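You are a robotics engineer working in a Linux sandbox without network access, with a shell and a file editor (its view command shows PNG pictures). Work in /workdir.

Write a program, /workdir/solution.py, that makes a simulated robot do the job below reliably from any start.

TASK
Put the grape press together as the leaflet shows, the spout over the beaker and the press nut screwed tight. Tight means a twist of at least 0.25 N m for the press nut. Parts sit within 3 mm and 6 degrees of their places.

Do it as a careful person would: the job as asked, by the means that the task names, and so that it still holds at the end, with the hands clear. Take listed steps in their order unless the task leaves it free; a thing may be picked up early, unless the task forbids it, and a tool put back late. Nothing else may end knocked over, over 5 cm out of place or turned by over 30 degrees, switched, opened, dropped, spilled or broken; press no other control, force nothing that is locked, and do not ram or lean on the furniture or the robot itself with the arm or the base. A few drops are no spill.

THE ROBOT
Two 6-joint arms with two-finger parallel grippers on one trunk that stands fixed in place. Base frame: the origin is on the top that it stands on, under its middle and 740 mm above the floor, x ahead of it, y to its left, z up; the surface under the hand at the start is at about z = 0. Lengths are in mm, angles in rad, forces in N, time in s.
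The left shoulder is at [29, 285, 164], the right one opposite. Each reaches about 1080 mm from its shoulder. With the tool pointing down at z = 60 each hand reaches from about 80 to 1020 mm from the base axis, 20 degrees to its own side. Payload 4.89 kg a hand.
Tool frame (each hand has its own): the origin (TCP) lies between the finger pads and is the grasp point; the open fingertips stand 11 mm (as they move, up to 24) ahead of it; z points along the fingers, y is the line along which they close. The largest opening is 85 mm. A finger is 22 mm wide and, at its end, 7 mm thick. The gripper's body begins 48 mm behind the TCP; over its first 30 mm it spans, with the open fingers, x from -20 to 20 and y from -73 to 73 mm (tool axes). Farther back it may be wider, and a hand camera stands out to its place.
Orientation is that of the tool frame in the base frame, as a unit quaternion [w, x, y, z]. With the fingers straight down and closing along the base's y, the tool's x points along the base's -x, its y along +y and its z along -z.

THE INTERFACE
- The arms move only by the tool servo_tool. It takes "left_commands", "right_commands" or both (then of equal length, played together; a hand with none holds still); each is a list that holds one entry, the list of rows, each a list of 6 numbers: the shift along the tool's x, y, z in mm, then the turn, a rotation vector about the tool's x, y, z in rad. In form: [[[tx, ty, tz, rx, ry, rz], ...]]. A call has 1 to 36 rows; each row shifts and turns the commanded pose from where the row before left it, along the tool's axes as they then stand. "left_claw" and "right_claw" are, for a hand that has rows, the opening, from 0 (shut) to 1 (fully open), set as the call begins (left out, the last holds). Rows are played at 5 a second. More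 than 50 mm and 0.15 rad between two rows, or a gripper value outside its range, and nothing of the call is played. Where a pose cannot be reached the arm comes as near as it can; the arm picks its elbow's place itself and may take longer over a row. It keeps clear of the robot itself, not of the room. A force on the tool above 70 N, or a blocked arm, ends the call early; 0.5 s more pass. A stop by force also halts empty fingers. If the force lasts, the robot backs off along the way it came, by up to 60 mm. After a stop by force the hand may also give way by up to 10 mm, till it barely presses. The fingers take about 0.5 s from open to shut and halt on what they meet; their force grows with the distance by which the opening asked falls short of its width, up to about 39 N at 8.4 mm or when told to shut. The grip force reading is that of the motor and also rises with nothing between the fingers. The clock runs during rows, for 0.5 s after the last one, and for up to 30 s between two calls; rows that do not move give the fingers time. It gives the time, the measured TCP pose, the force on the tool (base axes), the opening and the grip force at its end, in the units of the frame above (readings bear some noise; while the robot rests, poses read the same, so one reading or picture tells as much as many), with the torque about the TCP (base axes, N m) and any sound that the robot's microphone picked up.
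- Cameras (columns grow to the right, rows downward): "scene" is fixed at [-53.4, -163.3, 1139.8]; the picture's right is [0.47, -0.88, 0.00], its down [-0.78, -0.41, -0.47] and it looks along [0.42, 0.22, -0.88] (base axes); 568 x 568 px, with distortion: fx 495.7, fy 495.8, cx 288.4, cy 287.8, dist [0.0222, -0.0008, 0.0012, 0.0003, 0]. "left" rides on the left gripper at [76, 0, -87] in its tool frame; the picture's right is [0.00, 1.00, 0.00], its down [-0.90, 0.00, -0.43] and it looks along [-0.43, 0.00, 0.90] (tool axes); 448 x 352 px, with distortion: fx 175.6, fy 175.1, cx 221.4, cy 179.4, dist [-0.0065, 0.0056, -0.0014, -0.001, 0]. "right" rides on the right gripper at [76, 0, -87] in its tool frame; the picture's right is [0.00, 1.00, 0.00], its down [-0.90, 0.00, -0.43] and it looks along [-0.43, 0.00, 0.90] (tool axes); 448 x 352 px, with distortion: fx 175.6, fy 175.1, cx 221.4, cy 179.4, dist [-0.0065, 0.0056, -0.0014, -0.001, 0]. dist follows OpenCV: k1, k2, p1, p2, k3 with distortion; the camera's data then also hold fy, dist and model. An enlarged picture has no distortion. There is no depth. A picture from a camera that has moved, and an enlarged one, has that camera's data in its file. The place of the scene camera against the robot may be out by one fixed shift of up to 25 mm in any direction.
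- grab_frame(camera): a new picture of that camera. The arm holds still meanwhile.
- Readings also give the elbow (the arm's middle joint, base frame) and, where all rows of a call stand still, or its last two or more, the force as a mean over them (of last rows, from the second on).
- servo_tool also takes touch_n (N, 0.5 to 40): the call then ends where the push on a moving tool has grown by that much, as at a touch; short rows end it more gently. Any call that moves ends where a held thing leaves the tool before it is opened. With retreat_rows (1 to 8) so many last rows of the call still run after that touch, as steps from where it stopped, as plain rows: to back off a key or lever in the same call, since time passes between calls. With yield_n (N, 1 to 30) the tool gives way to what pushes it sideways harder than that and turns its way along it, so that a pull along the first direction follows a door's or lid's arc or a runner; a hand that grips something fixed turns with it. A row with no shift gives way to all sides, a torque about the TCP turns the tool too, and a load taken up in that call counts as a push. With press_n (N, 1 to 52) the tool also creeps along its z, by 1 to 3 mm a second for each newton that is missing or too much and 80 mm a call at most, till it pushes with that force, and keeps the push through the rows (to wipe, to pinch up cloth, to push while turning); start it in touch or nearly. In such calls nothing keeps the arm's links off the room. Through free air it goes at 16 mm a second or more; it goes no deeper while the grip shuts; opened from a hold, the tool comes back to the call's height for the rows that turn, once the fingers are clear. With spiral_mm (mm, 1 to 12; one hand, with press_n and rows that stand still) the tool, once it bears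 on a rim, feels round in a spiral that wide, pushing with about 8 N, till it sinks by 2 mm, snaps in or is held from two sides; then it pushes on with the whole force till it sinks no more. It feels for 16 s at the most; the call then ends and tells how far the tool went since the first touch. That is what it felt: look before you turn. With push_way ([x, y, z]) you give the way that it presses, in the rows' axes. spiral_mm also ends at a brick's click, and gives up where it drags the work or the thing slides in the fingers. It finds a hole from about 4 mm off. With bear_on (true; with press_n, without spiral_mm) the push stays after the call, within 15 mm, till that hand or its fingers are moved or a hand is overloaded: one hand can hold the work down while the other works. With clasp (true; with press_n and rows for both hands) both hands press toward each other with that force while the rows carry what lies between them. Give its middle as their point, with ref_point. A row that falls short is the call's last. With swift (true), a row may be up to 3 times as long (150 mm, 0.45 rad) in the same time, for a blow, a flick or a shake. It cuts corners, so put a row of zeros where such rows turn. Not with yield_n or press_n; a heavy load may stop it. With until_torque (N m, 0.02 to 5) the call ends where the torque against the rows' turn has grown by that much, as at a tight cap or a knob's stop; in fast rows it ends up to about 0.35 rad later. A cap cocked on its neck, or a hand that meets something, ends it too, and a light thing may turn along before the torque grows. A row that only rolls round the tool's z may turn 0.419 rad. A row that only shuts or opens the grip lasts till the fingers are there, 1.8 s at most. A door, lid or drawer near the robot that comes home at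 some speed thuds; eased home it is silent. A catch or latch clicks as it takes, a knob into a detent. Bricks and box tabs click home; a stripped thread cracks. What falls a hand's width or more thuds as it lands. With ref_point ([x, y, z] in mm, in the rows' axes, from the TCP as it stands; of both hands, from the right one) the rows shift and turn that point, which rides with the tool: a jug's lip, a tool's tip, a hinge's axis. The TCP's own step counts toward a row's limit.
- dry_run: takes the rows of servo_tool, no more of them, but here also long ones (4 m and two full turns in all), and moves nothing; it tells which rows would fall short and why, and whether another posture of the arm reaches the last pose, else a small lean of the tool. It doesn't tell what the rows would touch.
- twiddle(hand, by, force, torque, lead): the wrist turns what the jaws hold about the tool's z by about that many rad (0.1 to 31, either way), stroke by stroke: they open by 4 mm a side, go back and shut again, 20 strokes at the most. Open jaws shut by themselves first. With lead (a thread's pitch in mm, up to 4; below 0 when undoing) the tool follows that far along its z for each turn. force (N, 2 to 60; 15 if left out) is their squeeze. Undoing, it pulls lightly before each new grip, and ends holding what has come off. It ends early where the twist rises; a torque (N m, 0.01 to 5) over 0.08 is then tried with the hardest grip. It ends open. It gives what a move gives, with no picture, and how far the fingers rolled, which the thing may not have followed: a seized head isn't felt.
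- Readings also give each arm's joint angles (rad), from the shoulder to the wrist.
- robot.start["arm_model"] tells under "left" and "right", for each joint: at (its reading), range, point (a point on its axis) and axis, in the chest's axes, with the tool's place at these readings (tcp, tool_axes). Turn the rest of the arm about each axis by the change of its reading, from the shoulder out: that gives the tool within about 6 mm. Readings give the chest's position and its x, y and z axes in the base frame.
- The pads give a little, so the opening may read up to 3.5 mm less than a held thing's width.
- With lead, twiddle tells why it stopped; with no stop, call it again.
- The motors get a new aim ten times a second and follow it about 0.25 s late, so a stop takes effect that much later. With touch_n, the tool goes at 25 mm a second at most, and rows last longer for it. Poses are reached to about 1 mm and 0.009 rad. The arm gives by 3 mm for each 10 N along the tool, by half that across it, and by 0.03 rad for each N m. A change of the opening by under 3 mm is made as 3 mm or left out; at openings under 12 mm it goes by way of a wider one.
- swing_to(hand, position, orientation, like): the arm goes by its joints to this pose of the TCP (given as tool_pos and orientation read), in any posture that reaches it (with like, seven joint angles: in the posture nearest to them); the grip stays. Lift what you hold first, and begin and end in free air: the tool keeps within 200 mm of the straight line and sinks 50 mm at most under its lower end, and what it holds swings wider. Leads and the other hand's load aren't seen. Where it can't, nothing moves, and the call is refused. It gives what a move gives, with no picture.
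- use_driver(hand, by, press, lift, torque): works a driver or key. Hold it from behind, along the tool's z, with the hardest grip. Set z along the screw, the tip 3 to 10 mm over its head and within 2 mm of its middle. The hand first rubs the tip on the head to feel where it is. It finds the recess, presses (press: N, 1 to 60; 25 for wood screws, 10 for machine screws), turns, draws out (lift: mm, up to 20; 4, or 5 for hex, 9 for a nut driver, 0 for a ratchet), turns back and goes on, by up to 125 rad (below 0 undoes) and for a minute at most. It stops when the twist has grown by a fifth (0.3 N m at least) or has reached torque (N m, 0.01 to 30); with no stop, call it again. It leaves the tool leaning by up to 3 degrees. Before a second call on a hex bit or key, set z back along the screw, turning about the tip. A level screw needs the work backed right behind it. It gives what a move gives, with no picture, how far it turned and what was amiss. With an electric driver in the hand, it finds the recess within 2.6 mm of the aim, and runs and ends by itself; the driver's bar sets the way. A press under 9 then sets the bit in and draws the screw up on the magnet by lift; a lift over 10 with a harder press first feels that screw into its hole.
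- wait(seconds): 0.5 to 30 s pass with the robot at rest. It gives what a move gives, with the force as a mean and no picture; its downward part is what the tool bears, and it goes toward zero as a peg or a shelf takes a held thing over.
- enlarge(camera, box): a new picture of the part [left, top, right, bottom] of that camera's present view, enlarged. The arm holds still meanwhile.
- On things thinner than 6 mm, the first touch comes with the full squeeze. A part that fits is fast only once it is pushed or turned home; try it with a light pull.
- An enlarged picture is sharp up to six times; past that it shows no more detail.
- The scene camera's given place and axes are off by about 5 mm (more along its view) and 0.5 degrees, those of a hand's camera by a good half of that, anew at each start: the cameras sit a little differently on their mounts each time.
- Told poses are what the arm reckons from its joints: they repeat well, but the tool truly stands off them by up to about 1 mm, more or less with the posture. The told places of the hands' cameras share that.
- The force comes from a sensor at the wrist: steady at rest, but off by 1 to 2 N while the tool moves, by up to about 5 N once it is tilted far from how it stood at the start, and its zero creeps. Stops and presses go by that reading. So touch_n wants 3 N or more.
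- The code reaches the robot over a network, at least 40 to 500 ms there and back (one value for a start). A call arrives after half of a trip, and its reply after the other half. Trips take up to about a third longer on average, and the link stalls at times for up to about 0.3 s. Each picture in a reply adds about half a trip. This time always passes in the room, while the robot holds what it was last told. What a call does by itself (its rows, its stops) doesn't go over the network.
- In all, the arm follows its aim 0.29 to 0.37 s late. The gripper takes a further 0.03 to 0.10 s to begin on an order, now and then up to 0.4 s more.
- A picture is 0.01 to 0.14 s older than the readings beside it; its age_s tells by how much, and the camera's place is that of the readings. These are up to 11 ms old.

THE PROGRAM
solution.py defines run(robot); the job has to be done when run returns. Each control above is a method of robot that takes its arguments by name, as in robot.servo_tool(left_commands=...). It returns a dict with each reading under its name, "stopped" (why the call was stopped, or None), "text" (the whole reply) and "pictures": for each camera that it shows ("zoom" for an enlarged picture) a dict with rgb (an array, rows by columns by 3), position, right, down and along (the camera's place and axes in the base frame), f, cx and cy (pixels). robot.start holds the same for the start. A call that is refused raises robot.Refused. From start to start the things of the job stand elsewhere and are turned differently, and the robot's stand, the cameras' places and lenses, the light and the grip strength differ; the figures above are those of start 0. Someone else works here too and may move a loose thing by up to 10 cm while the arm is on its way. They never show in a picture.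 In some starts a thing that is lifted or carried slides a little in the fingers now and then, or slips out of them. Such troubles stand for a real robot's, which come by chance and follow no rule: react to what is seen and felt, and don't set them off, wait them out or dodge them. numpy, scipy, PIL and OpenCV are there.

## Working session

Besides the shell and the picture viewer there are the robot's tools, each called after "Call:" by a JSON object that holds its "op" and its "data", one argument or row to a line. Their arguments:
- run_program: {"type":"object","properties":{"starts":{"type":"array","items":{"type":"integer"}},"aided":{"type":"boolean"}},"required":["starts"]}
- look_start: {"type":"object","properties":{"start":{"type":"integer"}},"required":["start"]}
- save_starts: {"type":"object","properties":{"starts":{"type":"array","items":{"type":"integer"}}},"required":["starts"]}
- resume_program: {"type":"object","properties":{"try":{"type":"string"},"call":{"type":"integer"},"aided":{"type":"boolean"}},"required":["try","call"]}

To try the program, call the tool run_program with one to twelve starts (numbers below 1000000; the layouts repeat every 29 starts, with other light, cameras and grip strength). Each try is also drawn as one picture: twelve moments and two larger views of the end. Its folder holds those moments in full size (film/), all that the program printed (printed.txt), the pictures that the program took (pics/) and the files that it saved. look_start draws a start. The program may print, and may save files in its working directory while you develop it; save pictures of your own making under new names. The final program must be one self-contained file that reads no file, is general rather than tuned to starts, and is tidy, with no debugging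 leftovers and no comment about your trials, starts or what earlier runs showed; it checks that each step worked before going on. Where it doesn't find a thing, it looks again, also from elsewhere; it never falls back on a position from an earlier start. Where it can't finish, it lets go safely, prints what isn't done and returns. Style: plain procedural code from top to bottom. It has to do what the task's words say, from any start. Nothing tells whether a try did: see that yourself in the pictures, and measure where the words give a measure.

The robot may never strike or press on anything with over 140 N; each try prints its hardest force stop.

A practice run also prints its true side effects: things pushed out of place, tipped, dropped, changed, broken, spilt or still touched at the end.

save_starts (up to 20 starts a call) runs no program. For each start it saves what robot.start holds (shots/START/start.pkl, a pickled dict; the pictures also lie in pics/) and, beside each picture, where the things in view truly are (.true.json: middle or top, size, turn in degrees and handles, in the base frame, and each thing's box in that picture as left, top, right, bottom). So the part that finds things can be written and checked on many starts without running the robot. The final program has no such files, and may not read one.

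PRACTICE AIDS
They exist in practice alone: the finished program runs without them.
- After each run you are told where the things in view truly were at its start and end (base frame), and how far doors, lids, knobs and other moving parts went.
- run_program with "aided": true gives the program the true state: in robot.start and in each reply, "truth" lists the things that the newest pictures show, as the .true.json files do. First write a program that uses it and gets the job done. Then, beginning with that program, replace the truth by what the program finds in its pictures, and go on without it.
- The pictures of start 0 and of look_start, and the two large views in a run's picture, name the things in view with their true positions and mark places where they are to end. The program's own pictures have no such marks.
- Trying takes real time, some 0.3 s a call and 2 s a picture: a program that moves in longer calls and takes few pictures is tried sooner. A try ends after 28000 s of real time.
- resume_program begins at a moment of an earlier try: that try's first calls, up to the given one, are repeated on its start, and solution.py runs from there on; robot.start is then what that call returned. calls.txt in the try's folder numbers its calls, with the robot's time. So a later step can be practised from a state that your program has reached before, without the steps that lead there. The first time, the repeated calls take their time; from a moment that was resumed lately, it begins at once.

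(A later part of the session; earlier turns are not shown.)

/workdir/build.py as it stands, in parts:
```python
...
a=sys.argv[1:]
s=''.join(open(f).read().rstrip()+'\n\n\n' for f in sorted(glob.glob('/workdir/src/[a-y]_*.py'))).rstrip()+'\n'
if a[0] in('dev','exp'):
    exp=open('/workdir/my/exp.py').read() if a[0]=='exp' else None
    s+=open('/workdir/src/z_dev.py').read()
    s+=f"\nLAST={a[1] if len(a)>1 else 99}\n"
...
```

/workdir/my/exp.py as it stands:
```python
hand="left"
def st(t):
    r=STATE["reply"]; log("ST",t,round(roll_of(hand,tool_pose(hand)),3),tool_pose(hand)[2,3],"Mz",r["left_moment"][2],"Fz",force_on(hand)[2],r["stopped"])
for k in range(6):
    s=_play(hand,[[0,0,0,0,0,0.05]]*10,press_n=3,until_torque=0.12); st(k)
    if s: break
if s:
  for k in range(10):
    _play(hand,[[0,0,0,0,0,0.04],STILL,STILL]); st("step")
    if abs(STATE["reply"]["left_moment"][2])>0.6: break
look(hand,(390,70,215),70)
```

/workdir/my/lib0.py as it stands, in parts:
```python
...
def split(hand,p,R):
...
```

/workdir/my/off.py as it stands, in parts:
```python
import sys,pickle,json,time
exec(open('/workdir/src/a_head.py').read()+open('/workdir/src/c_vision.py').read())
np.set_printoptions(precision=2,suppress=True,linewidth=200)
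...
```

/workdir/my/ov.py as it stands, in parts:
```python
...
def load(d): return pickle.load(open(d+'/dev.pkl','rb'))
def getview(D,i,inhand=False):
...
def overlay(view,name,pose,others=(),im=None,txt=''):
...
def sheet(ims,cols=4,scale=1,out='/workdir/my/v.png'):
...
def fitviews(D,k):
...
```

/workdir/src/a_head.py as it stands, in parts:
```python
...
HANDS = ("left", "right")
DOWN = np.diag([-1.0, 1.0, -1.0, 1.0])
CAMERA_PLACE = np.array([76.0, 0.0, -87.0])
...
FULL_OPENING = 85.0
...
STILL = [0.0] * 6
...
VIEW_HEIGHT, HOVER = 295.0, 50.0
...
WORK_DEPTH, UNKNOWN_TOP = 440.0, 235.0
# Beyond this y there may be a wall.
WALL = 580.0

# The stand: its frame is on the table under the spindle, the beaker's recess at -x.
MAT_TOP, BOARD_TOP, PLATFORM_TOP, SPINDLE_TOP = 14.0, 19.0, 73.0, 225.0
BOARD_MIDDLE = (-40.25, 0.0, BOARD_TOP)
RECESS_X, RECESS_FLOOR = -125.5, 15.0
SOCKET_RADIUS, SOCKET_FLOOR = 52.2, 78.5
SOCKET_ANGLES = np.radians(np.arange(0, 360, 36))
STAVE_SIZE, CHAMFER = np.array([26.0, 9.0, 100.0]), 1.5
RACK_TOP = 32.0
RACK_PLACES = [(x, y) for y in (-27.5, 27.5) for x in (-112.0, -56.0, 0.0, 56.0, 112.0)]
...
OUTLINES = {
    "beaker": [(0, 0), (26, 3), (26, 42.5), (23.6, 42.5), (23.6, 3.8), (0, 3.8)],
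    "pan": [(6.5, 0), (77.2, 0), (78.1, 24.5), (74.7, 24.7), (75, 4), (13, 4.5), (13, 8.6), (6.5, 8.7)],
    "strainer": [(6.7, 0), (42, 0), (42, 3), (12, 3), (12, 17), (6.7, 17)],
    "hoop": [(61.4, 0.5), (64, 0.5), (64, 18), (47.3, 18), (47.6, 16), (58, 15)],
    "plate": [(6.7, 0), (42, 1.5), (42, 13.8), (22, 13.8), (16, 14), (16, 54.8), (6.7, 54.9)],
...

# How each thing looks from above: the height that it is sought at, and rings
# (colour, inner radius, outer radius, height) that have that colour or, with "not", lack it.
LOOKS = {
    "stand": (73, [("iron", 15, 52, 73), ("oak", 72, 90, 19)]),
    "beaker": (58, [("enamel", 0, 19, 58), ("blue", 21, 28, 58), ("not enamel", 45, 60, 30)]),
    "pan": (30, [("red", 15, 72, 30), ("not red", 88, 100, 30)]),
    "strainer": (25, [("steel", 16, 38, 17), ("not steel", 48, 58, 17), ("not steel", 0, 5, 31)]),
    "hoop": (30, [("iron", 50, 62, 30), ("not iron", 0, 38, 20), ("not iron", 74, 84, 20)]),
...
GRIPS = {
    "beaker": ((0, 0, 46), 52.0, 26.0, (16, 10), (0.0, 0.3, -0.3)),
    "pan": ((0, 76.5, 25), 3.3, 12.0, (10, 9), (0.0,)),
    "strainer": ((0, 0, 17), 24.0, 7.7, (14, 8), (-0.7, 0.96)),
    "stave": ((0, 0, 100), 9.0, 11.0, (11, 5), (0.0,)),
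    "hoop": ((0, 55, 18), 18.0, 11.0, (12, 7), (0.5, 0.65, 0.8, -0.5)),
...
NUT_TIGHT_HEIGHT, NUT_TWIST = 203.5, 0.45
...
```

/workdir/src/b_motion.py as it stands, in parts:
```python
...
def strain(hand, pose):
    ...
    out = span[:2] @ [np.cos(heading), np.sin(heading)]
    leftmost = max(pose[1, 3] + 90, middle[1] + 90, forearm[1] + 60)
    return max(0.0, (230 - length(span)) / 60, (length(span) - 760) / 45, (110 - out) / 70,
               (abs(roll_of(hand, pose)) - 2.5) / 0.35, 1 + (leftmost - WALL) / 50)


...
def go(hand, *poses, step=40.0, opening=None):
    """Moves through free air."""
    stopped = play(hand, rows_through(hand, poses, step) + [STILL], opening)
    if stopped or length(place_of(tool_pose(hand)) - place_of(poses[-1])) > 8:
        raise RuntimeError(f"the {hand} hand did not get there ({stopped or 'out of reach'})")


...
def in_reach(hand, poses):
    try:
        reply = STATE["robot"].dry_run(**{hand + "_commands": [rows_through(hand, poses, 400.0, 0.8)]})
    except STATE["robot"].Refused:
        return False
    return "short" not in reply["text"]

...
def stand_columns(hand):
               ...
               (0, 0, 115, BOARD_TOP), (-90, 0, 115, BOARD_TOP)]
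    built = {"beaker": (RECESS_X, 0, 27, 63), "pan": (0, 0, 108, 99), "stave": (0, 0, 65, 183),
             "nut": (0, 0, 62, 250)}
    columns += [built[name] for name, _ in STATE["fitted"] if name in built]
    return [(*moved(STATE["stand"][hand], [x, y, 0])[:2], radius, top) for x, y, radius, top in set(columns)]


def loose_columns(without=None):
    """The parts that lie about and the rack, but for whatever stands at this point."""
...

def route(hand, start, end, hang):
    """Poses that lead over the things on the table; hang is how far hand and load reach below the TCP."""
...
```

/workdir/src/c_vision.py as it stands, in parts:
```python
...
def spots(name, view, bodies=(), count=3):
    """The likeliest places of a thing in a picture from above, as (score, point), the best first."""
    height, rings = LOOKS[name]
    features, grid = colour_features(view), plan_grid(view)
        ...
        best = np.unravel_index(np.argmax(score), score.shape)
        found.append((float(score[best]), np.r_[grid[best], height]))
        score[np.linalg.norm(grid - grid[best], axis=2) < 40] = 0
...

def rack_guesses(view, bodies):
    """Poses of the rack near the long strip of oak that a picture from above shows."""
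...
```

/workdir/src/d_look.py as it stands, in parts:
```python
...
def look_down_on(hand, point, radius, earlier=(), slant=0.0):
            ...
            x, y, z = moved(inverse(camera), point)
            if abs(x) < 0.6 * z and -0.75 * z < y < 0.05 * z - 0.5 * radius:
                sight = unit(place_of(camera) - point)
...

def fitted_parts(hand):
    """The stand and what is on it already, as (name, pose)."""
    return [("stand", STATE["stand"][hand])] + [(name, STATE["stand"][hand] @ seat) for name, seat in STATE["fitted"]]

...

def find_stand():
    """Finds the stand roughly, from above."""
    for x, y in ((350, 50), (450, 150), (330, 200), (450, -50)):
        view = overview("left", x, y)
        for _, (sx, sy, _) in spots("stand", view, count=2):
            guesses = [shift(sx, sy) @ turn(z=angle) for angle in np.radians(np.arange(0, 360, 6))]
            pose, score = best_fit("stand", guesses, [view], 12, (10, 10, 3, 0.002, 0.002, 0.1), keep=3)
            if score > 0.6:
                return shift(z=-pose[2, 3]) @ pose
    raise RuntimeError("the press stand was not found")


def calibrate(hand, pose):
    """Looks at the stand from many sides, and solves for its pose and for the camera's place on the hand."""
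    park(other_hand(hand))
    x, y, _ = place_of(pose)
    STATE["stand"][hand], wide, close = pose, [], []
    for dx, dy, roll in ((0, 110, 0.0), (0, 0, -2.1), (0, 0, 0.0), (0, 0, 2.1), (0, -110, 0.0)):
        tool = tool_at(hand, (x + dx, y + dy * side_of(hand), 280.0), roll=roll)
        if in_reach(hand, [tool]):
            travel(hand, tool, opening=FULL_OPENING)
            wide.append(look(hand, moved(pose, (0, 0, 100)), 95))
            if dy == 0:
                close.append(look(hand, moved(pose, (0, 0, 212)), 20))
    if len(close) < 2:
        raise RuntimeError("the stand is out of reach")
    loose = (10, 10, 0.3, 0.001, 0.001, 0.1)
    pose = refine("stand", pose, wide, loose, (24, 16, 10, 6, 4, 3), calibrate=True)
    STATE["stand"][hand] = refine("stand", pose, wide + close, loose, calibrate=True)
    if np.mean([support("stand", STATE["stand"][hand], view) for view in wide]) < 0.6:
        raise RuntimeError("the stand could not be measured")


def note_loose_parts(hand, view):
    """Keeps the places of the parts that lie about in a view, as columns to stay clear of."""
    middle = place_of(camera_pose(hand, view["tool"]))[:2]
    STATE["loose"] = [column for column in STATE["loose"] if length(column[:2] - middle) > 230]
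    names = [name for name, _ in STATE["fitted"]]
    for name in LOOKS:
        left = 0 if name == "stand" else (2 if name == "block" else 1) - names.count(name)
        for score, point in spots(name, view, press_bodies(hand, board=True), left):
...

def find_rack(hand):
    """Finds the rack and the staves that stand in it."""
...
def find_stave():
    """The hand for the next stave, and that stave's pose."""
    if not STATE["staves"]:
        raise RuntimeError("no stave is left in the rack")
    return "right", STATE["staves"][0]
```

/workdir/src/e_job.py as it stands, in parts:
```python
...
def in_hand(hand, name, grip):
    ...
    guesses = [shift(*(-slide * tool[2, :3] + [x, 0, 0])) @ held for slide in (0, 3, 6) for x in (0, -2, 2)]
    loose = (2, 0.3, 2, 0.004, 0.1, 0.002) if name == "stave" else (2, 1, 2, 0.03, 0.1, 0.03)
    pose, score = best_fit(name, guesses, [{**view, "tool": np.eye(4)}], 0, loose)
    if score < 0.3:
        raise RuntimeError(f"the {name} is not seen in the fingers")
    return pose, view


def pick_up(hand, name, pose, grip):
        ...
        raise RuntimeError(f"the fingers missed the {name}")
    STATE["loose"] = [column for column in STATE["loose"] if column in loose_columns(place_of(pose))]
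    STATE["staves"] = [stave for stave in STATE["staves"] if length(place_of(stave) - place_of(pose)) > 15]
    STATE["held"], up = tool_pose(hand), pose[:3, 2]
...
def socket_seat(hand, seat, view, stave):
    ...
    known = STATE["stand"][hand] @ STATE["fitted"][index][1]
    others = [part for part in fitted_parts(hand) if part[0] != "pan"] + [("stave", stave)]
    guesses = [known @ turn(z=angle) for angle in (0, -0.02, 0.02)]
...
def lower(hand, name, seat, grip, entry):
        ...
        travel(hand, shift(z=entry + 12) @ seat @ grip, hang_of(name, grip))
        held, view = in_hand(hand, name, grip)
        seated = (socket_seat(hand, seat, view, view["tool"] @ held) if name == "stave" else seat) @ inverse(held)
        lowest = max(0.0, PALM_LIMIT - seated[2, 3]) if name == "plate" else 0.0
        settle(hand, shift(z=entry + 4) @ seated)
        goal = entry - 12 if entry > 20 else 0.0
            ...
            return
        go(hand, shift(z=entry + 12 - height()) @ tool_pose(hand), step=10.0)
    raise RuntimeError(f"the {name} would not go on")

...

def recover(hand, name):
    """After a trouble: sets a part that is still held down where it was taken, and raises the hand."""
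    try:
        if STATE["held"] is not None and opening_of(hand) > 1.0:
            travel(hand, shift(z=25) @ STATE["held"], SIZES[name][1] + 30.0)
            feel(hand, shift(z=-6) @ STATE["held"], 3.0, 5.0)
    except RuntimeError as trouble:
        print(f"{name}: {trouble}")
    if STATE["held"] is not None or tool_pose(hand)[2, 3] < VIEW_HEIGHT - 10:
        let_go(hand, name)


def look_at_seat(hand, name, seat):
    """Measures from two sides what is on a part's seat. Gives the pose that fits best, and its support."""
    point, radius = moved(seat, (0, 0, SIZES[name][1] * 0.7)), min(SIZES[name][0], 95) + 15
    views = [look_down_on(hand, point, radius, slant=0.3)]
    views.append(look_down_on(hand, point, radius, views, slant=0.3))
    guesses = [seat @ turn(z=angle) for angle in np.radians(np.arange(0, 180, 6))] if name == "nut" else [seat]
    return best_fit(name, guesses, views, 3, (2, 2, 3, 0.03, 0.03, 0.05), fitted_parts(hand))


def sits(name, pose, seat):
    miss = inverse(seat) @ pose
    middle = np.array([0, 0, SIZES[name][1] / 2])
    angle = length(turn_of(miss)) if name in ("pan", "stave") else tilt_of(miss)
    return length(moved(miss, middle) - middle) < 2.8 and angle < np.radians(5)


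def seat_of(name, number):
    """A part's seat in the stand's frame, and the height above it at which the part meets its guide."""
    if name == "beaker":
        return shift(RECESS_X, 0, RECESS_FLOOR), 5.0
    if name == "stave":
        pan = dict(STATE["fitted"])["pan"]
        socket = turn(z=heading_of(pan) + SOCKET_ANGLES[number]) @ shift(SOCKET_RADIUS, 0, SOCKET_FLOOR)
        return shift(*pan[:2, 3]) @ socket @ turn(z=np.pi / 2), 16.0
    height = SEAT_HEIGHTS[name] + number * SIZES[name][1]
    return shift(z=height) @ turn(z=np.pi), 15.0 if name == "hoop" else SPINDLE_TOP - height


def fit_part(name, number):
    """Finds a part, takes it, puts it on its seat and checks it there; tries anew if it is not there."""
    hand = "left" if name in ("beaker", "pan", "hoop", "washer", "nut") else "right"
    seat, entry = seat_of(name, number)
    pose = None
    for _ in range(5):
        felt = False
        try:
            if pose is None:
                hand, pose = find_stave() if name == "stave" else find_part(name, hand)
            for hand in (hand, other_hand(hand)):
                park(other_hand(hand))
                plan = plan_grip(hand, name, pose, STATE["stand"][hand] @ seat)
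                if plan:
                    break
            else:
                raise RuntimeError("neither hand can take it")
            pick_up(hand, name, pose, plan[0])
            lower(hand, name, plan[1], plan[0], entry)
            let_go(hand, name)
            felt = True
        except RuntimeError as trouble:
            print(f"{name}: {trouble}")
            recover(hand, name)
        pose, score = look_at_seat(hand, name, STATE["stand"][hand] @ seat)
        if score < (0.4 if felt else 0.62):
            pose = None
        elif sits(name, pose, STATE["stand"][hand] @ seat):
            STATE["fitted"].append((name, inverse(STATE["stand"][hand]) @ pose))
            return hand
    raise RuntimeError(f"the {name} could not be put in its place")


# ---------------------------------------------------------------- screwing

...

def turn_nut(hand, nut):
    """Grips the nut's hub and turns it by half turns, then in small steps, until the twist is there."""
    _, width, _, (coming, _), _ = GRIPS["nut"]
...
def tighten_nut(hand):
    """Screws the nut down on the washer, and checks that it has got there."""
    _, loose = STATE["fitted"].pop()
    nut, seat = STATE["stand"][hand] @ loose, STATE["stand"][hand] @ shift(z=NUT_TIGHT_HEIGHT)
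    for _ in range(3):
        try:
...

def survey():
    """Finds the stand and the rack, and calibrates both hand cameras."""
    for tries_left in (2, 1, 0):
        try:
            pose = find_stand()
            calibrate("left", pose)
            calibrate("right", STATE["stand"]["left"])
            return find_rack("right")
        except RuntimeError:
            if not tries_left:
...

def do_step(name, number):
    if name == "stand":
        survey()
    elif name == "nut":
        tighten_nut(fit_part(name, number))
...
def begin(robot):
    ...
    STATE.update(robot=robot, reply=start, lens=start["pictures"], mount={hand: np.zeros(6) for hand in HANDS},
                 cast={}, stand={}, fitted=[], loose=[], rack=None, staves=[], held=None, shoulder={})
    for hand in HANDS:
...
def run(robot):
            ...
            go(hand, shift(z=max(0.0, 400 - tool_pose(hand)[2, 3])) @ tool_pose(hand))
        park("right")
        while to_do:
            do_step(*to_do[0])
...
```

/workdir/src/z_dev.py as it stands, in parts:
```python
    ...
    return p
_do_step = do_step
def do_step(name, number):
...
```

```bash
cd /workdir && python3 - <<'E'
import re
def sub(f,a,b,n=1):
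    s=open(f).read(); assert s.count(a)>=1,(f,a); assert n==0 or s.count(a)==n,(f,a,s.count(a)); open(f,'w').write(s.replace(a,b))
A,B,C,D,J='src/a_head.py','src/b_motion.py','src/c_vision.py','src/d_look.py','src/e_job.py'
# ---- head
sub(A,'''# Beyond this y there may be a wall.
WALL = 580.0
''','''# The y at which a wall is taken to stand until the table's edge has been seen.
NEAREST_WALL = 580.0
''')
sub(A,'RECESS_X, RECESS_FLOOR = -125.5, 15.0','RECESS_X, RECESS_FLOOR = -125.5, 16.0')
sub(A,'''# How each thing looks from above: the height that it is sought at, and rings
# (colour''','''# How each thing looks from above: the score of a plain sighting, the height that it is sought at, and
# rings (colour''')
for n,t in dict(stand=0.1,beaker=0.08,pan=0.45,strainer=0.45,hoop=0.4,plate=0.35,block=0.06,washer=0.25,nut=0.2).items():
    s=open(A).read(); i=s.index('LOOKS = {'); j=s.index(f'"{n}": (',i)+len(n)+5; open(A,'w').write(s[:j]+f'{t}, '+s[j:])
sub(A,'"pan": ((0, 76.5, 25), 3.3, 12.0,','"pan": ((0, 76.5, 25), 3.3, 17.5,')
sub(C,'height, rings = LOOKS[name]','plain, height, rings = LOOKS[name]')
sub(C,'"""The likeliest places of a thing in a picture from above, as (score, point), the best first."""','"""The likeliest places of a thing in a picture from above, as (score, point); over 1 is a plain sighting."""')
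sub(C,'found.append((float(score[best]), np.r_','found.append((float(score[best]) / plain, np.r_')
sub(C,'''def rack_guesses(''','''def red_way(view, pose, angles, points):
    """The one of these turns of a pose about its axis that puts the points on the most red."""
    red = likeness(colour_features(view), "red")
    poses = [pose @ turn(z=angle) for angle in angles]
    return max(poses, key=lambda each: sample(red, project(view, moved(each, points))[None]).mean())


def rack_guesses(''')
sub(A,'''RACK_TOP = 32.0''','''SPOUT = [(x, y, 20) for x in (86, 92, 98, 103) for y in (-7, 0, 7)]
NUT_BAR = [(x, 0, 18) for x in (-53, -40, -27, 27, 40, 53)]
RACK_TOP = 32.0''')
# ---- motion
sub(B,'(leftmost - WALL) / 50','(leftmost - STATE["wall"]) / 50')
sub(B,'''    """Moves through free air."""
    stopped = play(hand, rows_through(hand, poses, step) + [STILL], opening)
    if stopped or length(place_of(tool_pose(hand)) - place_of(poses[-1])) > 8:
        raise RuntimeError(f"the {hand} hand did not get there ({stopped or 'out of reach'})")
''','''    """Moves through free air. Where the arm falls short, it goes back the way it came."""
    way = [tool_pose(hand), *poses]
    stopped = play(hand, rows_through(hand, poses, step) + [STILL], opening)
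    if stopped:
        raise RuntimeError(f"the {hand} hand was {stopped}")
    corners = np.array([place_of(pose) for pose in way])
    apart = np.linalg.norm(corners - place_of(tool_pose(hand)), axis=1)
    if apart[-1] > 8:
        stretch = np.argmin(apart[:-1] + apart[1:] - np.linalg.norm(np.diff(corners, axis=0), axis=1))
        play(hand, rows_through(hand, way[stretch::-1], step))
        raise RuntimeError(f"the {hand} hand cannot reach that far")
''')
sub(B,'''    try:
        reply = STATE["robot"].dry_run(**{hand + "_commands": [rows_through(hand, poses, 400.0, 0.8)]})
''','''    for step in (50.0, 80.0, 130.0, 200.0, 400.0):
        rows = rows_through(hand, poses, step, step / 400)
        if len(rows) <= 36:
            break
    try:
        reply = STATE["robot"].dry_run(**{hand + "_commands": [rows]})
''')
sub(B,'''    built = {"beaker": (RECESS_X, 0, 27, 63), "pan": (0, 0, 108, 99), "stave": (0, 0, 65, 183),
             "nut": (0, 0, 62, 250)}
    columns += [built[name] for name, _ in STATE["fitted"] if name in built]
''','''    built = {"beaker": [(RECESS_X, 0, 27, 63)], "pan": [(0, 0, 80, 99), (-92, 0, 19, 99)],
             "stave": [(0, 0, 65, 183)], "nut": [(0, 0, 62, 250)]}
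    columns += [column for name, _ in STATE["fitted"] for column in built.get(name, [])]
''')
s=open(B).read(); i=s.index('def loose_columns'); j=s.index('def route(')
s=s[:i]+'''def loose_columns(without=(np.inf, np.inf)):
    """The parts that lie about and the rack, but for whatever stands at this point."""
    columns = []
    for _, name, pose in STATE["loose"]:
        if length(pose[:2, 3] - without[:2]) > 22:
            columns += [(*pose[:2, 3], radius + 3, MAT_TOP + height + 8) for radius, height in OUTLINES[name]]
            limbs = {"pan": SPOUT, "nut": NUT_BAR}.get(name, [])
            columns += [(*moved(pose, limb)[:2], 12, MAT_TOP + 30) for limb in limbs]
    if STATE["rack"] is not None:
        columns += [(*moved(STATE["rack"], [x, y, 0])[:2], 16, RACK_TOP) for x in range(-128, 129, 16) for y in (-27, 27)]
    return columns + [(*stave[:2, 3], 14, MAT_TOP + STAVE_SIZE[2]) for stave in STATE["staves"]
                      if length(stave[:2, 3] - without[:2]) > 22]


'''+s[j:]
open(B,'w').write(s)
# ---- look
s=open(D).read(); i=s.index('def find_stand'); j=s.index('def find_rack(')
s=s[:i]+'''def find_stand():
    """Finds the stand roughly, from above: by its colours or, with parts on it, near where it was."""
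    park("right")
    for x, y in ((350, 50), (450, 150), (330, 200), (450, -50)):
        view = overview("left", x, y)
        starts = [(shift(*point[:2]), 180, 12) for _, point in spots("stand", view, count=2)]
        for start, swing, reach in [(STATE["stand"]["left"], 42, 110)] if STATE["fitted"] else starts:
            guesses = [start @ turn(z=angle) for angle in np.radians(np.arange(-swing, swing, 6))]
            pose, score = best_fit("stand", guesses, [view], reach, (10, 10, 3, 0.002, 0.002, 0.1), keep=3)
            if support("stand", pose, view, fitted_parts(pose)[1:]) > (0.45 if STATE["fitted"] else 0.6):
                return shift(z=-pose[2, 3]) @ pose
    raise RuntimeError("the press stand was not found")


def calibrate(hand, pose):
    """Looks at the stand from many sides, and solves for its pose and for the camera's place on the hand."""
    park(other_hand(hand))
    x, y, _ = place_of(pose)
    STATE["stand"][hand], wide, close = pose, [], []
    for dx, dy, roll in ((0, 110, 0.0), (0, 0, -2.1), (0, 0, 0.0), (0, 0, 2.1), (0, -110, 0.0)):
        tool = tool_at(hand, (x + dx, y + dy * side_of(hand), 280.0), roll=roll)
        if in_reach(hand, [tool]):
            travel(hand, tool, opening=FULL_OPENING)
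            wide.append(look(hand, moved(pose, (0, 0, 100)), 135 if STATE["fitted"] else 95))
            if dy == 0:
                close.append(look(hand, moved(pose, (0, 0, 212)), 20))
    if len(close) < 2:
        raise RuntimeError("the stand is out of reach")
    loose = (10, 10, 0.3, 0.001, 0.001, 0.1)
    for views, reaches in ((wide, (24, 16, 10, 6, 4, 3)), (wide + close, (8, 5, 3, 3))):
        pose = refine("stand", pose, views, loose, reaches, fitted_parts(pose)[1:], calibrate=not STATE["fitted"])
    if np.mean([support("stand", pose, view, fitted_parts(pose)[1:]) for view in wide]) < 0.5:
        raise RuntimeError("the stand could not be measured")
    STATE["stand"][hand] = pose


def measure_stand():
    """Finds the stand and measures it with both hands."""
    for tries_left in (2, 1, 0):
        try:
            calibrate("left", find_stand())
            return calibrate("right", STATE["stand"]["left"])
        except RuntimeError:
            if not tries_left:
                raise


def stand_is_there(hand, load=()):
    """Whether a new picture shows the stand where it was measured; load is what the hand holds."""
    stand = STATE["stand"][hand]
    view = look(hand, moved(stand, (-30, 0, 50)), 150)
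    others = [*fitted_parts(stand)[1:], *load]
    pose, score = best_fit("stand", [stand], [view], 0, (5, 5, 0.3, 0.001, 0.001, 0.03), others)
    return score > 0.2 and length(place_of(pose) - place_of(stand)) < 4


def find_wall():
    """The y of the table's left edge, where a wall may stand."""
    travel("left", shift(370, 330, 400) @ DOWN, opening=FULL_OPENING)
    rows, columns = STATE["lens"]["left"]["rgb"].shape[:2]
    view = take_picture("left", (columns / 2, 0, columns, rows / 2))
    grid = np.stack(np.mgrid[200:460:4.0, NEAREST_WALL - 60:800:4.0], -1)
    table = plan_of(view, likeness(colour_features(view), "table"), grid, 0.0).mean(0)
    beyond = (table < 0.4 * table.max()) & (np.arange(len(table)) > np.argmax(table))
    return max(NEAREST_WALL, grid[0, np.argmax(beyond), 1] - 15)


def note_loose_parts(hand, view):
    """Keeps the places of the parts that lie about in a view, to stay clear of them."""
    middle = place_of(camera_pose(hand, view["tool"]))[:2]
    seen = [part for part in STATE["loose"] if length(part[2][:2, 3] - middle) > 230]
    left = [name for name, _ in STEPS[1 + len(STATE["fitted"]):] if name in LOOKS]
    for name in set(left):
        for score, (x, y, _) in spots(name, view, press_bodies(hand, board=True), left.count(name)):
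            pose, limbs = shift(x, y, MAT_TOP), {"pan": SPOUT, "nut": NUT_BAR}.get(name)
            if score > 1:
                seen.append((score, name, red_way(view, pose, np.arange(0, 6.3, 0.1), limbs) if limbs else pose))
    STATE["loose"] = []
    for score, name, pose in sorted(seen, key=lambda part: -part[0]):
        if name in left and all(length(place_of(pose) - place_of(part[2])) > 40 for part in STATE["loose"]):
            STATE["loose"].append((score, name, pose))
            left.remove(name)


def guesses_at(name, point):
    """Poses in which a part may lie at this point: upright, or propped on the edge of a mat."""
    height = SIZES[name][1]
    tilts = {"pan": (), "nut": (), "washer": (), "hoop": (0.2,), "plate": (0.3,), "strainer": (0.3,)}.get(name, (0.25, 0.5))
    turns = [turn(z=np.radians(a)) for a in {"pan": range(0, 36, 6), "nut": range(0, 180, 8)}.get(name, (0,))]
    turns += [turn(tilt * np.cos(a), tilt * np.sin(a)) for tilt in tilts for a in np.radians(np.arange(0, 360, 30))]
    feet = (MAT_TOP + 8, MAT_TOP) if name == "washer" else (MAT_TOP, 2.0)
    return [shift(*point[:2], foot + height / 2) @ each @ shift(z=-height / 2) for each in turns for foot in feet]


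def measure(hand, name, point):
    """The pose of a part near this point from two close views, or None if it is not there."""
    others, loose = fitted_parts(STATE["stand"][hand]), (10, 10, 5, 0.15, 0.15, 0.15)
    views = [look_down_on(hand, point, SIZES[name][0] + 35)]
    pose, score = best_fit(name, guesses_at(name, point), views, 35, loose, others)
    if score < 0.3:
        return None
    point = moved(pose, (0, 0, SIZES[name][1] / 2))
    views.append(look_down_on(hand, point, SIZES[name][0] + 22, views))
    pose, score = best_fit(name, [pose] + guesses_at(name, point), views, 8, loose, others, keep=8)
    if name == "pan":
        pose, score = best_fit(name, [red_way(views[1], pose, SOCKET_ANGLES, SPOUT)], views, 0, loose, others)
    return pose if score > 0.4 else None


def find_part(name, hand):
    """The pose of a loose part. It is sought on this hand's side of the table first, doubtful sightings last."""
    doubtful = []
    for hand in (hand, other_hand(hand)):
        park(other_hand(hand))
        for x, y in ((370, 330), (520, 260), (370, 60), (400, 420)):
            view = overview(hand, x, side_of(hand) * y)
            note_loose_parts(hand, view)
            for score, point in spots(name, view, press_bodies(hand), 2):
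                if score < 1:
                    doubtful.append((score * (1.0 if point[0] < WORK_DEPTH + 100 else 0.3), hand, point))
                elif (pose := measure(hand, name, point)) is not None:
                    return pose
    for _, hand, point in sorted(doubtful, key=lambda sighting: -sighting[0])[:6]:
        park(other_hand(hand))
        if (pose := measure(hand, name, point)) is not None:
            return pose
    raise RuntimeError(f"the {name} was not found")


'''+s[j:]
s=s.replace('''def fitted_parts(hand):
    """The stand and what is on it already, as (name, pose)."""
    return [("stand", STATE["stand"][hand])] + [(name, STATE["stand"][hand] @ seat) for name, seat in STATE["fitted"]]''','''def fitted_parts(stand):
    """The stand at this pose and what is on it already, as (name, pose)."""
    return [("stand", stand)] + [(name, stand @ seat) for name, seat in STATE["fitted"]]''')
s=s.replace('''    """The hand for the next stave, and that stave's pose."""''','''    """The pose of the next stave."""''').replace('return "right", STATE["staves"][0]','return STATE["staves"][0]')
open(D,'w').write(s)
# ---- job
sub(J,'fitted_parts(hand)','fitted_parts(STATE["stand"][hand])',2)
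sub(J,'''    loose = (2, 0.3, 2, 0.004, 0.1, 0.002) if name == "stave" else (2, 1, 2, 0.03, 0.1, 0.03)
''','''    loose = (2, 0.3, 2, 0.004, 0.1, 0.002) if name == "stave" else (2, 1, 2, 0.03, 0.1, 0.03)
    if GRIPS[name][0][1]:
        # What is held by its rim can sag.
        sag = np.cross(place_of(held), -tool[2, :3])
        guesses += [turned_about(each, (0, 0, 18), angle * unit(sag)) for angle in (0.05, 0.1, 0.15, 0.2) for each in guesses]
        loose = (2, 2, 4, 0.1, 0.1, 0.03)
''')
sub(J,'''    STATE["loose"] = [column for column in STATE["loose"] if column in loose_columns(place_of(pose))]
''','''    STATE["loose"] = [part for part in STATE["loose"] if length(place_of(part[2]) - place_of(pose)) > 35]
''')
sub(J,'''        held, view = in_hand(hand, name, grip)
''','''        held, view = in_hand(hand, name, grip)
        if not stand_is_there(hand, [(name, view["tool"] @ held)]):
            raise RuntimeError("the stand has moved")
''')
sub(J,'''        go(hand, shift(z=entry + 12 - height()) @ tool_pose(hand), step=10.0)
    raise''','''        if feel(hand, shift(z=entry + 12 - height()) @ tool_pose(hand), 5.0, 10.0):
            STATE["held"] = None
            break
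    raise''')
s=open(J).read(); i=s.index('def recover('); j=s.index('def sits(')
s=s[:i]+'''def recover(hand, name):
    """After a trouble: sets a part that is still held down where it was taken, and raises the hand."""
    try:
        if STATE["held"] is not None and opening_of(hand) > 1.0:
            travel(hand, shift(z=25) @ STATE["held"], SIZES[name][1] + 30.0)
            feel(hand, shift(z=-6) @ STATE["held"], 3.0, 5.0)
    except RuntimeError as trouble:
        print(f"{name}: {trouble}")
    try:
        if STATE["held"] is not None or tool_pose(hand)[2, 3] < VIEW_HEIGHT - 10:
            let_go(hand, name)
    except RuntimeError as trouble:
        print(f"{name}: {trouble}")


def look_at_seat(hand, name, seat):
    """Measures from two sides what is on a part's seat. Gives the pose that fits best, and its support.

    Both poses are in the stand's frame.
    """
    middle, radius = moved(seat, (0, 0, SIZES[name][1] * 0.7)), min(SIZES[name][0], 95) + 15
    views = [look_down_on(hand, moved(STATE["stand"][hand], middle), radius, slant=0.3)]
    if not stand_is_there(hand):
        measure_stand()
        park(other_hand(hand))
        views = [look_down_on(hand, moved(STATE["stand"][hand], middle), radius, slant=0.3)]
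    stand = STATE["stand"][hand]
    views.append(look_down_on(hand, moved(stand, middle), radius, views, slant=0.3))
    turns = {"nut": range(0, 180, 6), "pan": range(-18, 18, 3)}.get(name, [0])
    guesses = [stand @ seat @ turn(z=np.radians(angle)) for angle in turns]
    loose, others = (2, 2, 3, 0.03, 0.03, 0.05), fitted_parts(stand)
    pose, score = best_fit(name, guesses, views, 3, loose, others)
    if name == "pan":
        pose, score = best_fit(name, [red_way(views[0], pose, SOCKET_ANGLES, SPOUT)], views, 0, loose, others)
    return inverse(stand) @ pose, score


'''+s[j:]
i=s.index('def fit_part('); j=s.index('# ---------------------------------------------------------------- screwing')
s=s[:i]+'''def fit_part(name, number):
    """Finds a part, takes it, puts it on its seat and checks it there; tries anew if it is not there."""
    hand = "left" if name in ("beaker", "pan", "hoop", "washer", "nut") else "right"
    seat, entry = seat_of(name, number)
    pose = None
    for _ in range(6):
        felt = False
        try:
            if pose is None:
                pose = find_stave() if name == "stave" else find_part(name, hand)
            for hand in sorted(HANDS, key=lambda each: length(STATE["shoulder"][each] - place_of(pose))):
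                park(other_hand(hand))
                plan = plan_grip(hand, name, pose, STATE["stand"][hand] @ seat)
                if plan:
                    break
            else:
                raise RuntimeError("neither hand can take it")
            pick_up(hand, name, pose, plan[0])
            lower(hand, name, plan[1], plan[0], entry)
            let_go(hand, name)
            felt = True
        except RuntimeError as trouble:
            print(f"{name}: {trouble}")
            recover(hand, name)
        found, score = look_at_seat(hand, name, seat)
        pose = STATE["stand"][hand] @ found if score > (0.4 if felt else 0.62) else None
        if pose is not None and sits(name, found, seat):
            STATE["fitted"].append((name, found))
            return hand
    raise RuntimeError(f"the {name} could not be put in its place")


'''+s[j:]
s=s.replace('''    _, loose = STATE["fitted"].pop()
    nut, seat = STATE["stand"][hand] @ loose, STATE["stand"][hand] @ shift(z=NUT_TIGHT_HEIGHT)
''','''    (_, nut), seat = STATE["fitted"].pop(), shift(z=NUT_TIGHT_HEIGHT)
''').replace('turn_nut(hand, nut)\n            tight','turn_nut(hand, STATE["stand"][hand] @ nut)\n            tight')
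i=s.index('def survey('); j=s.index('def do_step(')
s=s[:i]+'''def survey():
    """Finds the stand, the rack and the wall, and calibrates both hand cameras."""
    measure_stand()
    find_rack("right")
    park("right")
    STATE["wall"] = find_wall()


'''+s[j:]
s=s.replace('held=None, shoulder={})','held=None, shoulder={}, wall=NEAREST_WALL)').replace('''        park("right")
        while to_do''','''        while to_do''')
open(J,'w').write(s)
sub('src/z_dev.py','''    if name == "stand":
''','''    if name == "stand":
        log("wall", STATE["wall"], "rack", fmt(STATE["rack"]))
''')
sub('src/z_dev.py','_do_step = do_step','''_note = note_loose_parts
def note_loose_parts(hand, view):
    _note(hand, view); log("loose v%d" % view["id"], " ".join(f"{n[:3]}{s:.1f}({p[0,3]:.0f},{p[1,3]:.0f})" for s, n, p in STATE["loose"]))
_do_step = do_step''')
E
python3 build.py dev && cat > my/dbg1.py <<'E'
import sys
exec(open('/workdir/my/ov.py').read().split("if __name__")[0])
d='/workdir/runs/030_start34'; D=load(d); STATE.update(pickle.load(open(d+'/state_2.pkl','rb'))); STATE['loose']=[]
ims=[]
for k in (10,15):
    F,vs=fitviews(D,k); p=red_way(vs[1],F['pose'],SOCKET_ANGLES,SPOUT); print(np.degrees(heading_of(F['pose'])),np.degrees(heading_of(p)))
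for k in (12,17):
    F,vs=fitviews(D,k); held=F['guess']; tool=D['views'][F['views'][0]]['tool']
    guesses = [shift(*(-slide * tool[2, :3] + [x, 0, 0])) @ held for slide in (0, 3, 6) for x in (0, -2, 2)]
    sag = np.cross(place_of(held), -tool[2, :3])
    guesses += [turned_about(each, (0, 0, 18), angle * unit(sag)) for angle in (0.05, 0.1, 0.15, 0.2) for each in guesses]
    p,s=best_fit('pan',guesses,vs,0,(2,2,4,.1,.1,.03)); print(s,place_of(p),np.degrees(turn_of(p@inverse(held))))
    ims.append(overlay(vs[0],'pan',p))
v=getview(D,18); ims.append(v['rgb']); print(v['tool'][:3,3])
grid = np.stack(np.mgrid[200:460:4.0, 520:700:4.0], -1)
print((100*plan_of(v, likeness(colour_features(v), "table"), grid, 0.0).mean(0)).round())
note_loose_parts('left',v); print([(round(s,1),n,place_of(p),round(np.degrees(heading_of(p)))) for s,n,p in STATE['loose']])
sheet(ims,3,1)
E
python3 my/dbg1.py
```

```text
-85.9760104570101 -85.9760104570101
94.83819559997436 -85.16180440002566
0.7531952875446204 [ 1.36 71.93 48.71] [ 8.46  0.24 -0.57]
0.6314989453603048 [-1.84 71.9  48.83] [ 8.5  -0.15  1.82]
[369.7 329.9 400.4]
[94. 94. 94. 94. 94. 94. 94. 94. 95. 94. 94. 94. 94. 92. 91. 88. 50.  1.  1.  1.  1.  1.  1.  1.  1.  1.  1.  1.  1.  1.  1.  1.  1.  1.  1.  1.  1.  1.  1.  1.  1.  0.  0.  0.  0.]
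[(3.3, 'washer', array([238.34, 224.98,  14.  ]), 0), (2.0, 'hoop', array([226.34, 364.98,  14.  ]), 0), (1.5, 'nut', array([324.34, 158.98,  14.  ]), -177), (1.3, 'pan', array([420.34, 352.98,  14.  ]), -85)]
```

View /workdir/my/v.png

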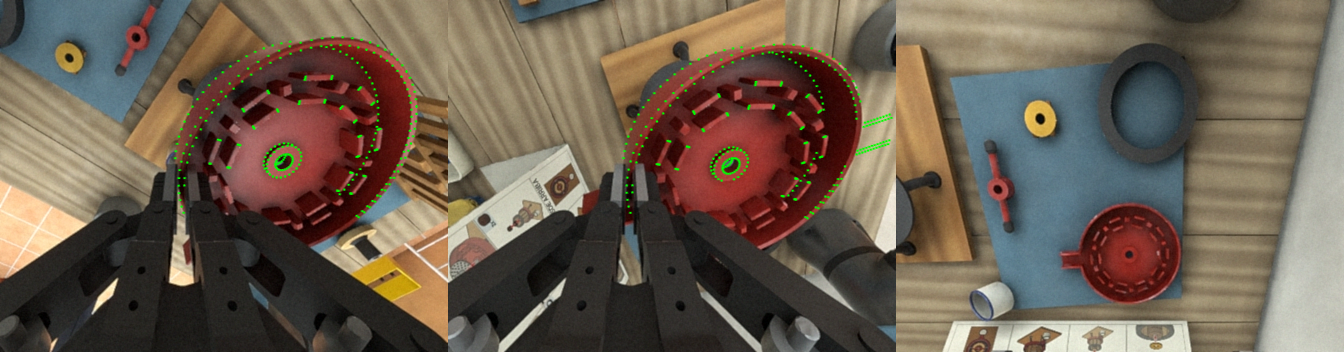

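```bash
cd /workdir && cat > my/sub.py <<'E'
def sub(f,a,b,n=1):
    s=open(f).read(); assert s.count(a)>=1,(f,a); assert n==0 or s.count(a)==n,(f,a,s.count(a)); open(f,'w').write(s.replace(a,b))
def between(f,a,b,new):
    s=open(f).read(); i=s.index(a); j=s.index(b,i) if b else len(s); open(f,'w').write(s[:i]+new+s[j:])
A,B,C,D,J,Z=['/workdir/src/'+n+'.py' for n in ('a_head','b_motion','c_vision','d_look','e_job','z_dev')]
E
python3 - <<'E'
exec(open('/workdir/my/sub.py').read())
sub(A,'NEAREST_WALL = 580.0','NEAREST_WALL = 560.0')
sub(B,'leftmost = max(pose[1, 3] + 90, middle[1] + 90, forearm[1] + 60)','leftmost = max(pose[1, 3] + 75, moved(pose, CAMERA_PLACE)[1] + 30, middle[1] + 65, forearm[1] + 65)')
sub(B,'1 + (leftmost - STATE["wall"]) / 50)','1.5 + (leftmost - STATE["wall"]) / 50)')
sub(D,'NEAREST_WALL - 60:800','NEAREST_WALL - 40:800')
sub(D,'grid[0, np.argmax(beyond), 1] - 15)','grid[0, np.argmax(beyond), 1] - 5)')
sub(D,'if abs(x) < 0.6 * z and -0.75 * z < y < 0.05 * z - 0.5 * radius:','if abs(x) < 0.6 * z and -0.75 * z < y < 0.05 * z - 0.5 * radius and strain(hand, tool) < 1.3:')
sub(D,'''                if score < 1:
                    doubtful.append((score * (1.0 if point[0] < WORK_DEPTH + 100 else 0.3), hand, point))
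''','''                score *= 1.0 if point[0] < WORK_DEPTH + 100 else 0.5
                if score < 0.6:
                    doubtful.append((score, hand, point))
''')
sub(J,'''        if STATE["held"] is not None or tool_pose(hand)[2, 3] < VIEW_HEIGHT - 10:
            let_go(hand, name)
''','''        let_go(hand, name)
''')
E
cat > my/dbg1.py <<'E'
import sys
exec(open('/workdir/my/ov.py').read().split("if __name__")[0])
in_reach=lambda h,p: True
tool_pose=lambda h: tool_at(h,(370,330*side_of(h),300))
for d,k,vi,name,wall in (('030_start43',3,32,'strainer',680),('030_start40',14,None,'hoop',730)):
  d='/workdir/runs/'+d; D=load(d); STATE.update(pickle.load(open(d+f'/state_{k}.pkl','rb'))); STATE['loose']=[]; STATE['wall']=wall
  F=[f for f in D['fits'] if f['name']==name and len(f['views'])==2][0]; v=getview(D,F['views'][0]-1); note_loose_parts(v['hand'],v)
  print([(round(s,1),n,place_of(p)[:2]) for s,n,p in STATE['loose']])
  for h in HANDS:
    p=plan_grip(h,name,F['pose'],STATE['stand'][h]@seat_of(name,0)[0])
    if p: t=F['pose']@p[0]; print(name,h,place_of(t),t[:3,2],strain(h,t),clearance(h,t,gripper_points(38),loose_columns(place_of(F['pose']))+stand_columns(h)))
    else: print(name,h,None)
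E
python3 my/dbg1.py && python3 build.py dev
```

```text
[(7.0, 'block', array([ 226.17, -150.76])), (2.2, 'plate', array([ 350.17, -302.76])), (1.6, 'strainer', array([ 312.17, -116.76]))]
strainer left [ 301.93 -116.95   44.11] [ 0.64  0.02 -0.77] 0.0 14.036225734165143
strainer right [ 306.96 -107.73   44.1 ] [ 0.33 -0.55 -0.77] 0.0 14.602131249111785
[(3.4, 'nut', array([311.5 , 301.66])), (1.7, 'washer', array([191.5 , 377.66])), (1.2, 'hoop', array([185.5 , 583.66]))]
hoop left [197.73 530.93  43.42] [-0.58 -0.17 -0.8 ] 0.0 75.80535581199206
hoop right [222.94 545.45  43.24] [ 0.33  0.25 -0.91] 1.0595874532412912 73.84256735978126
```

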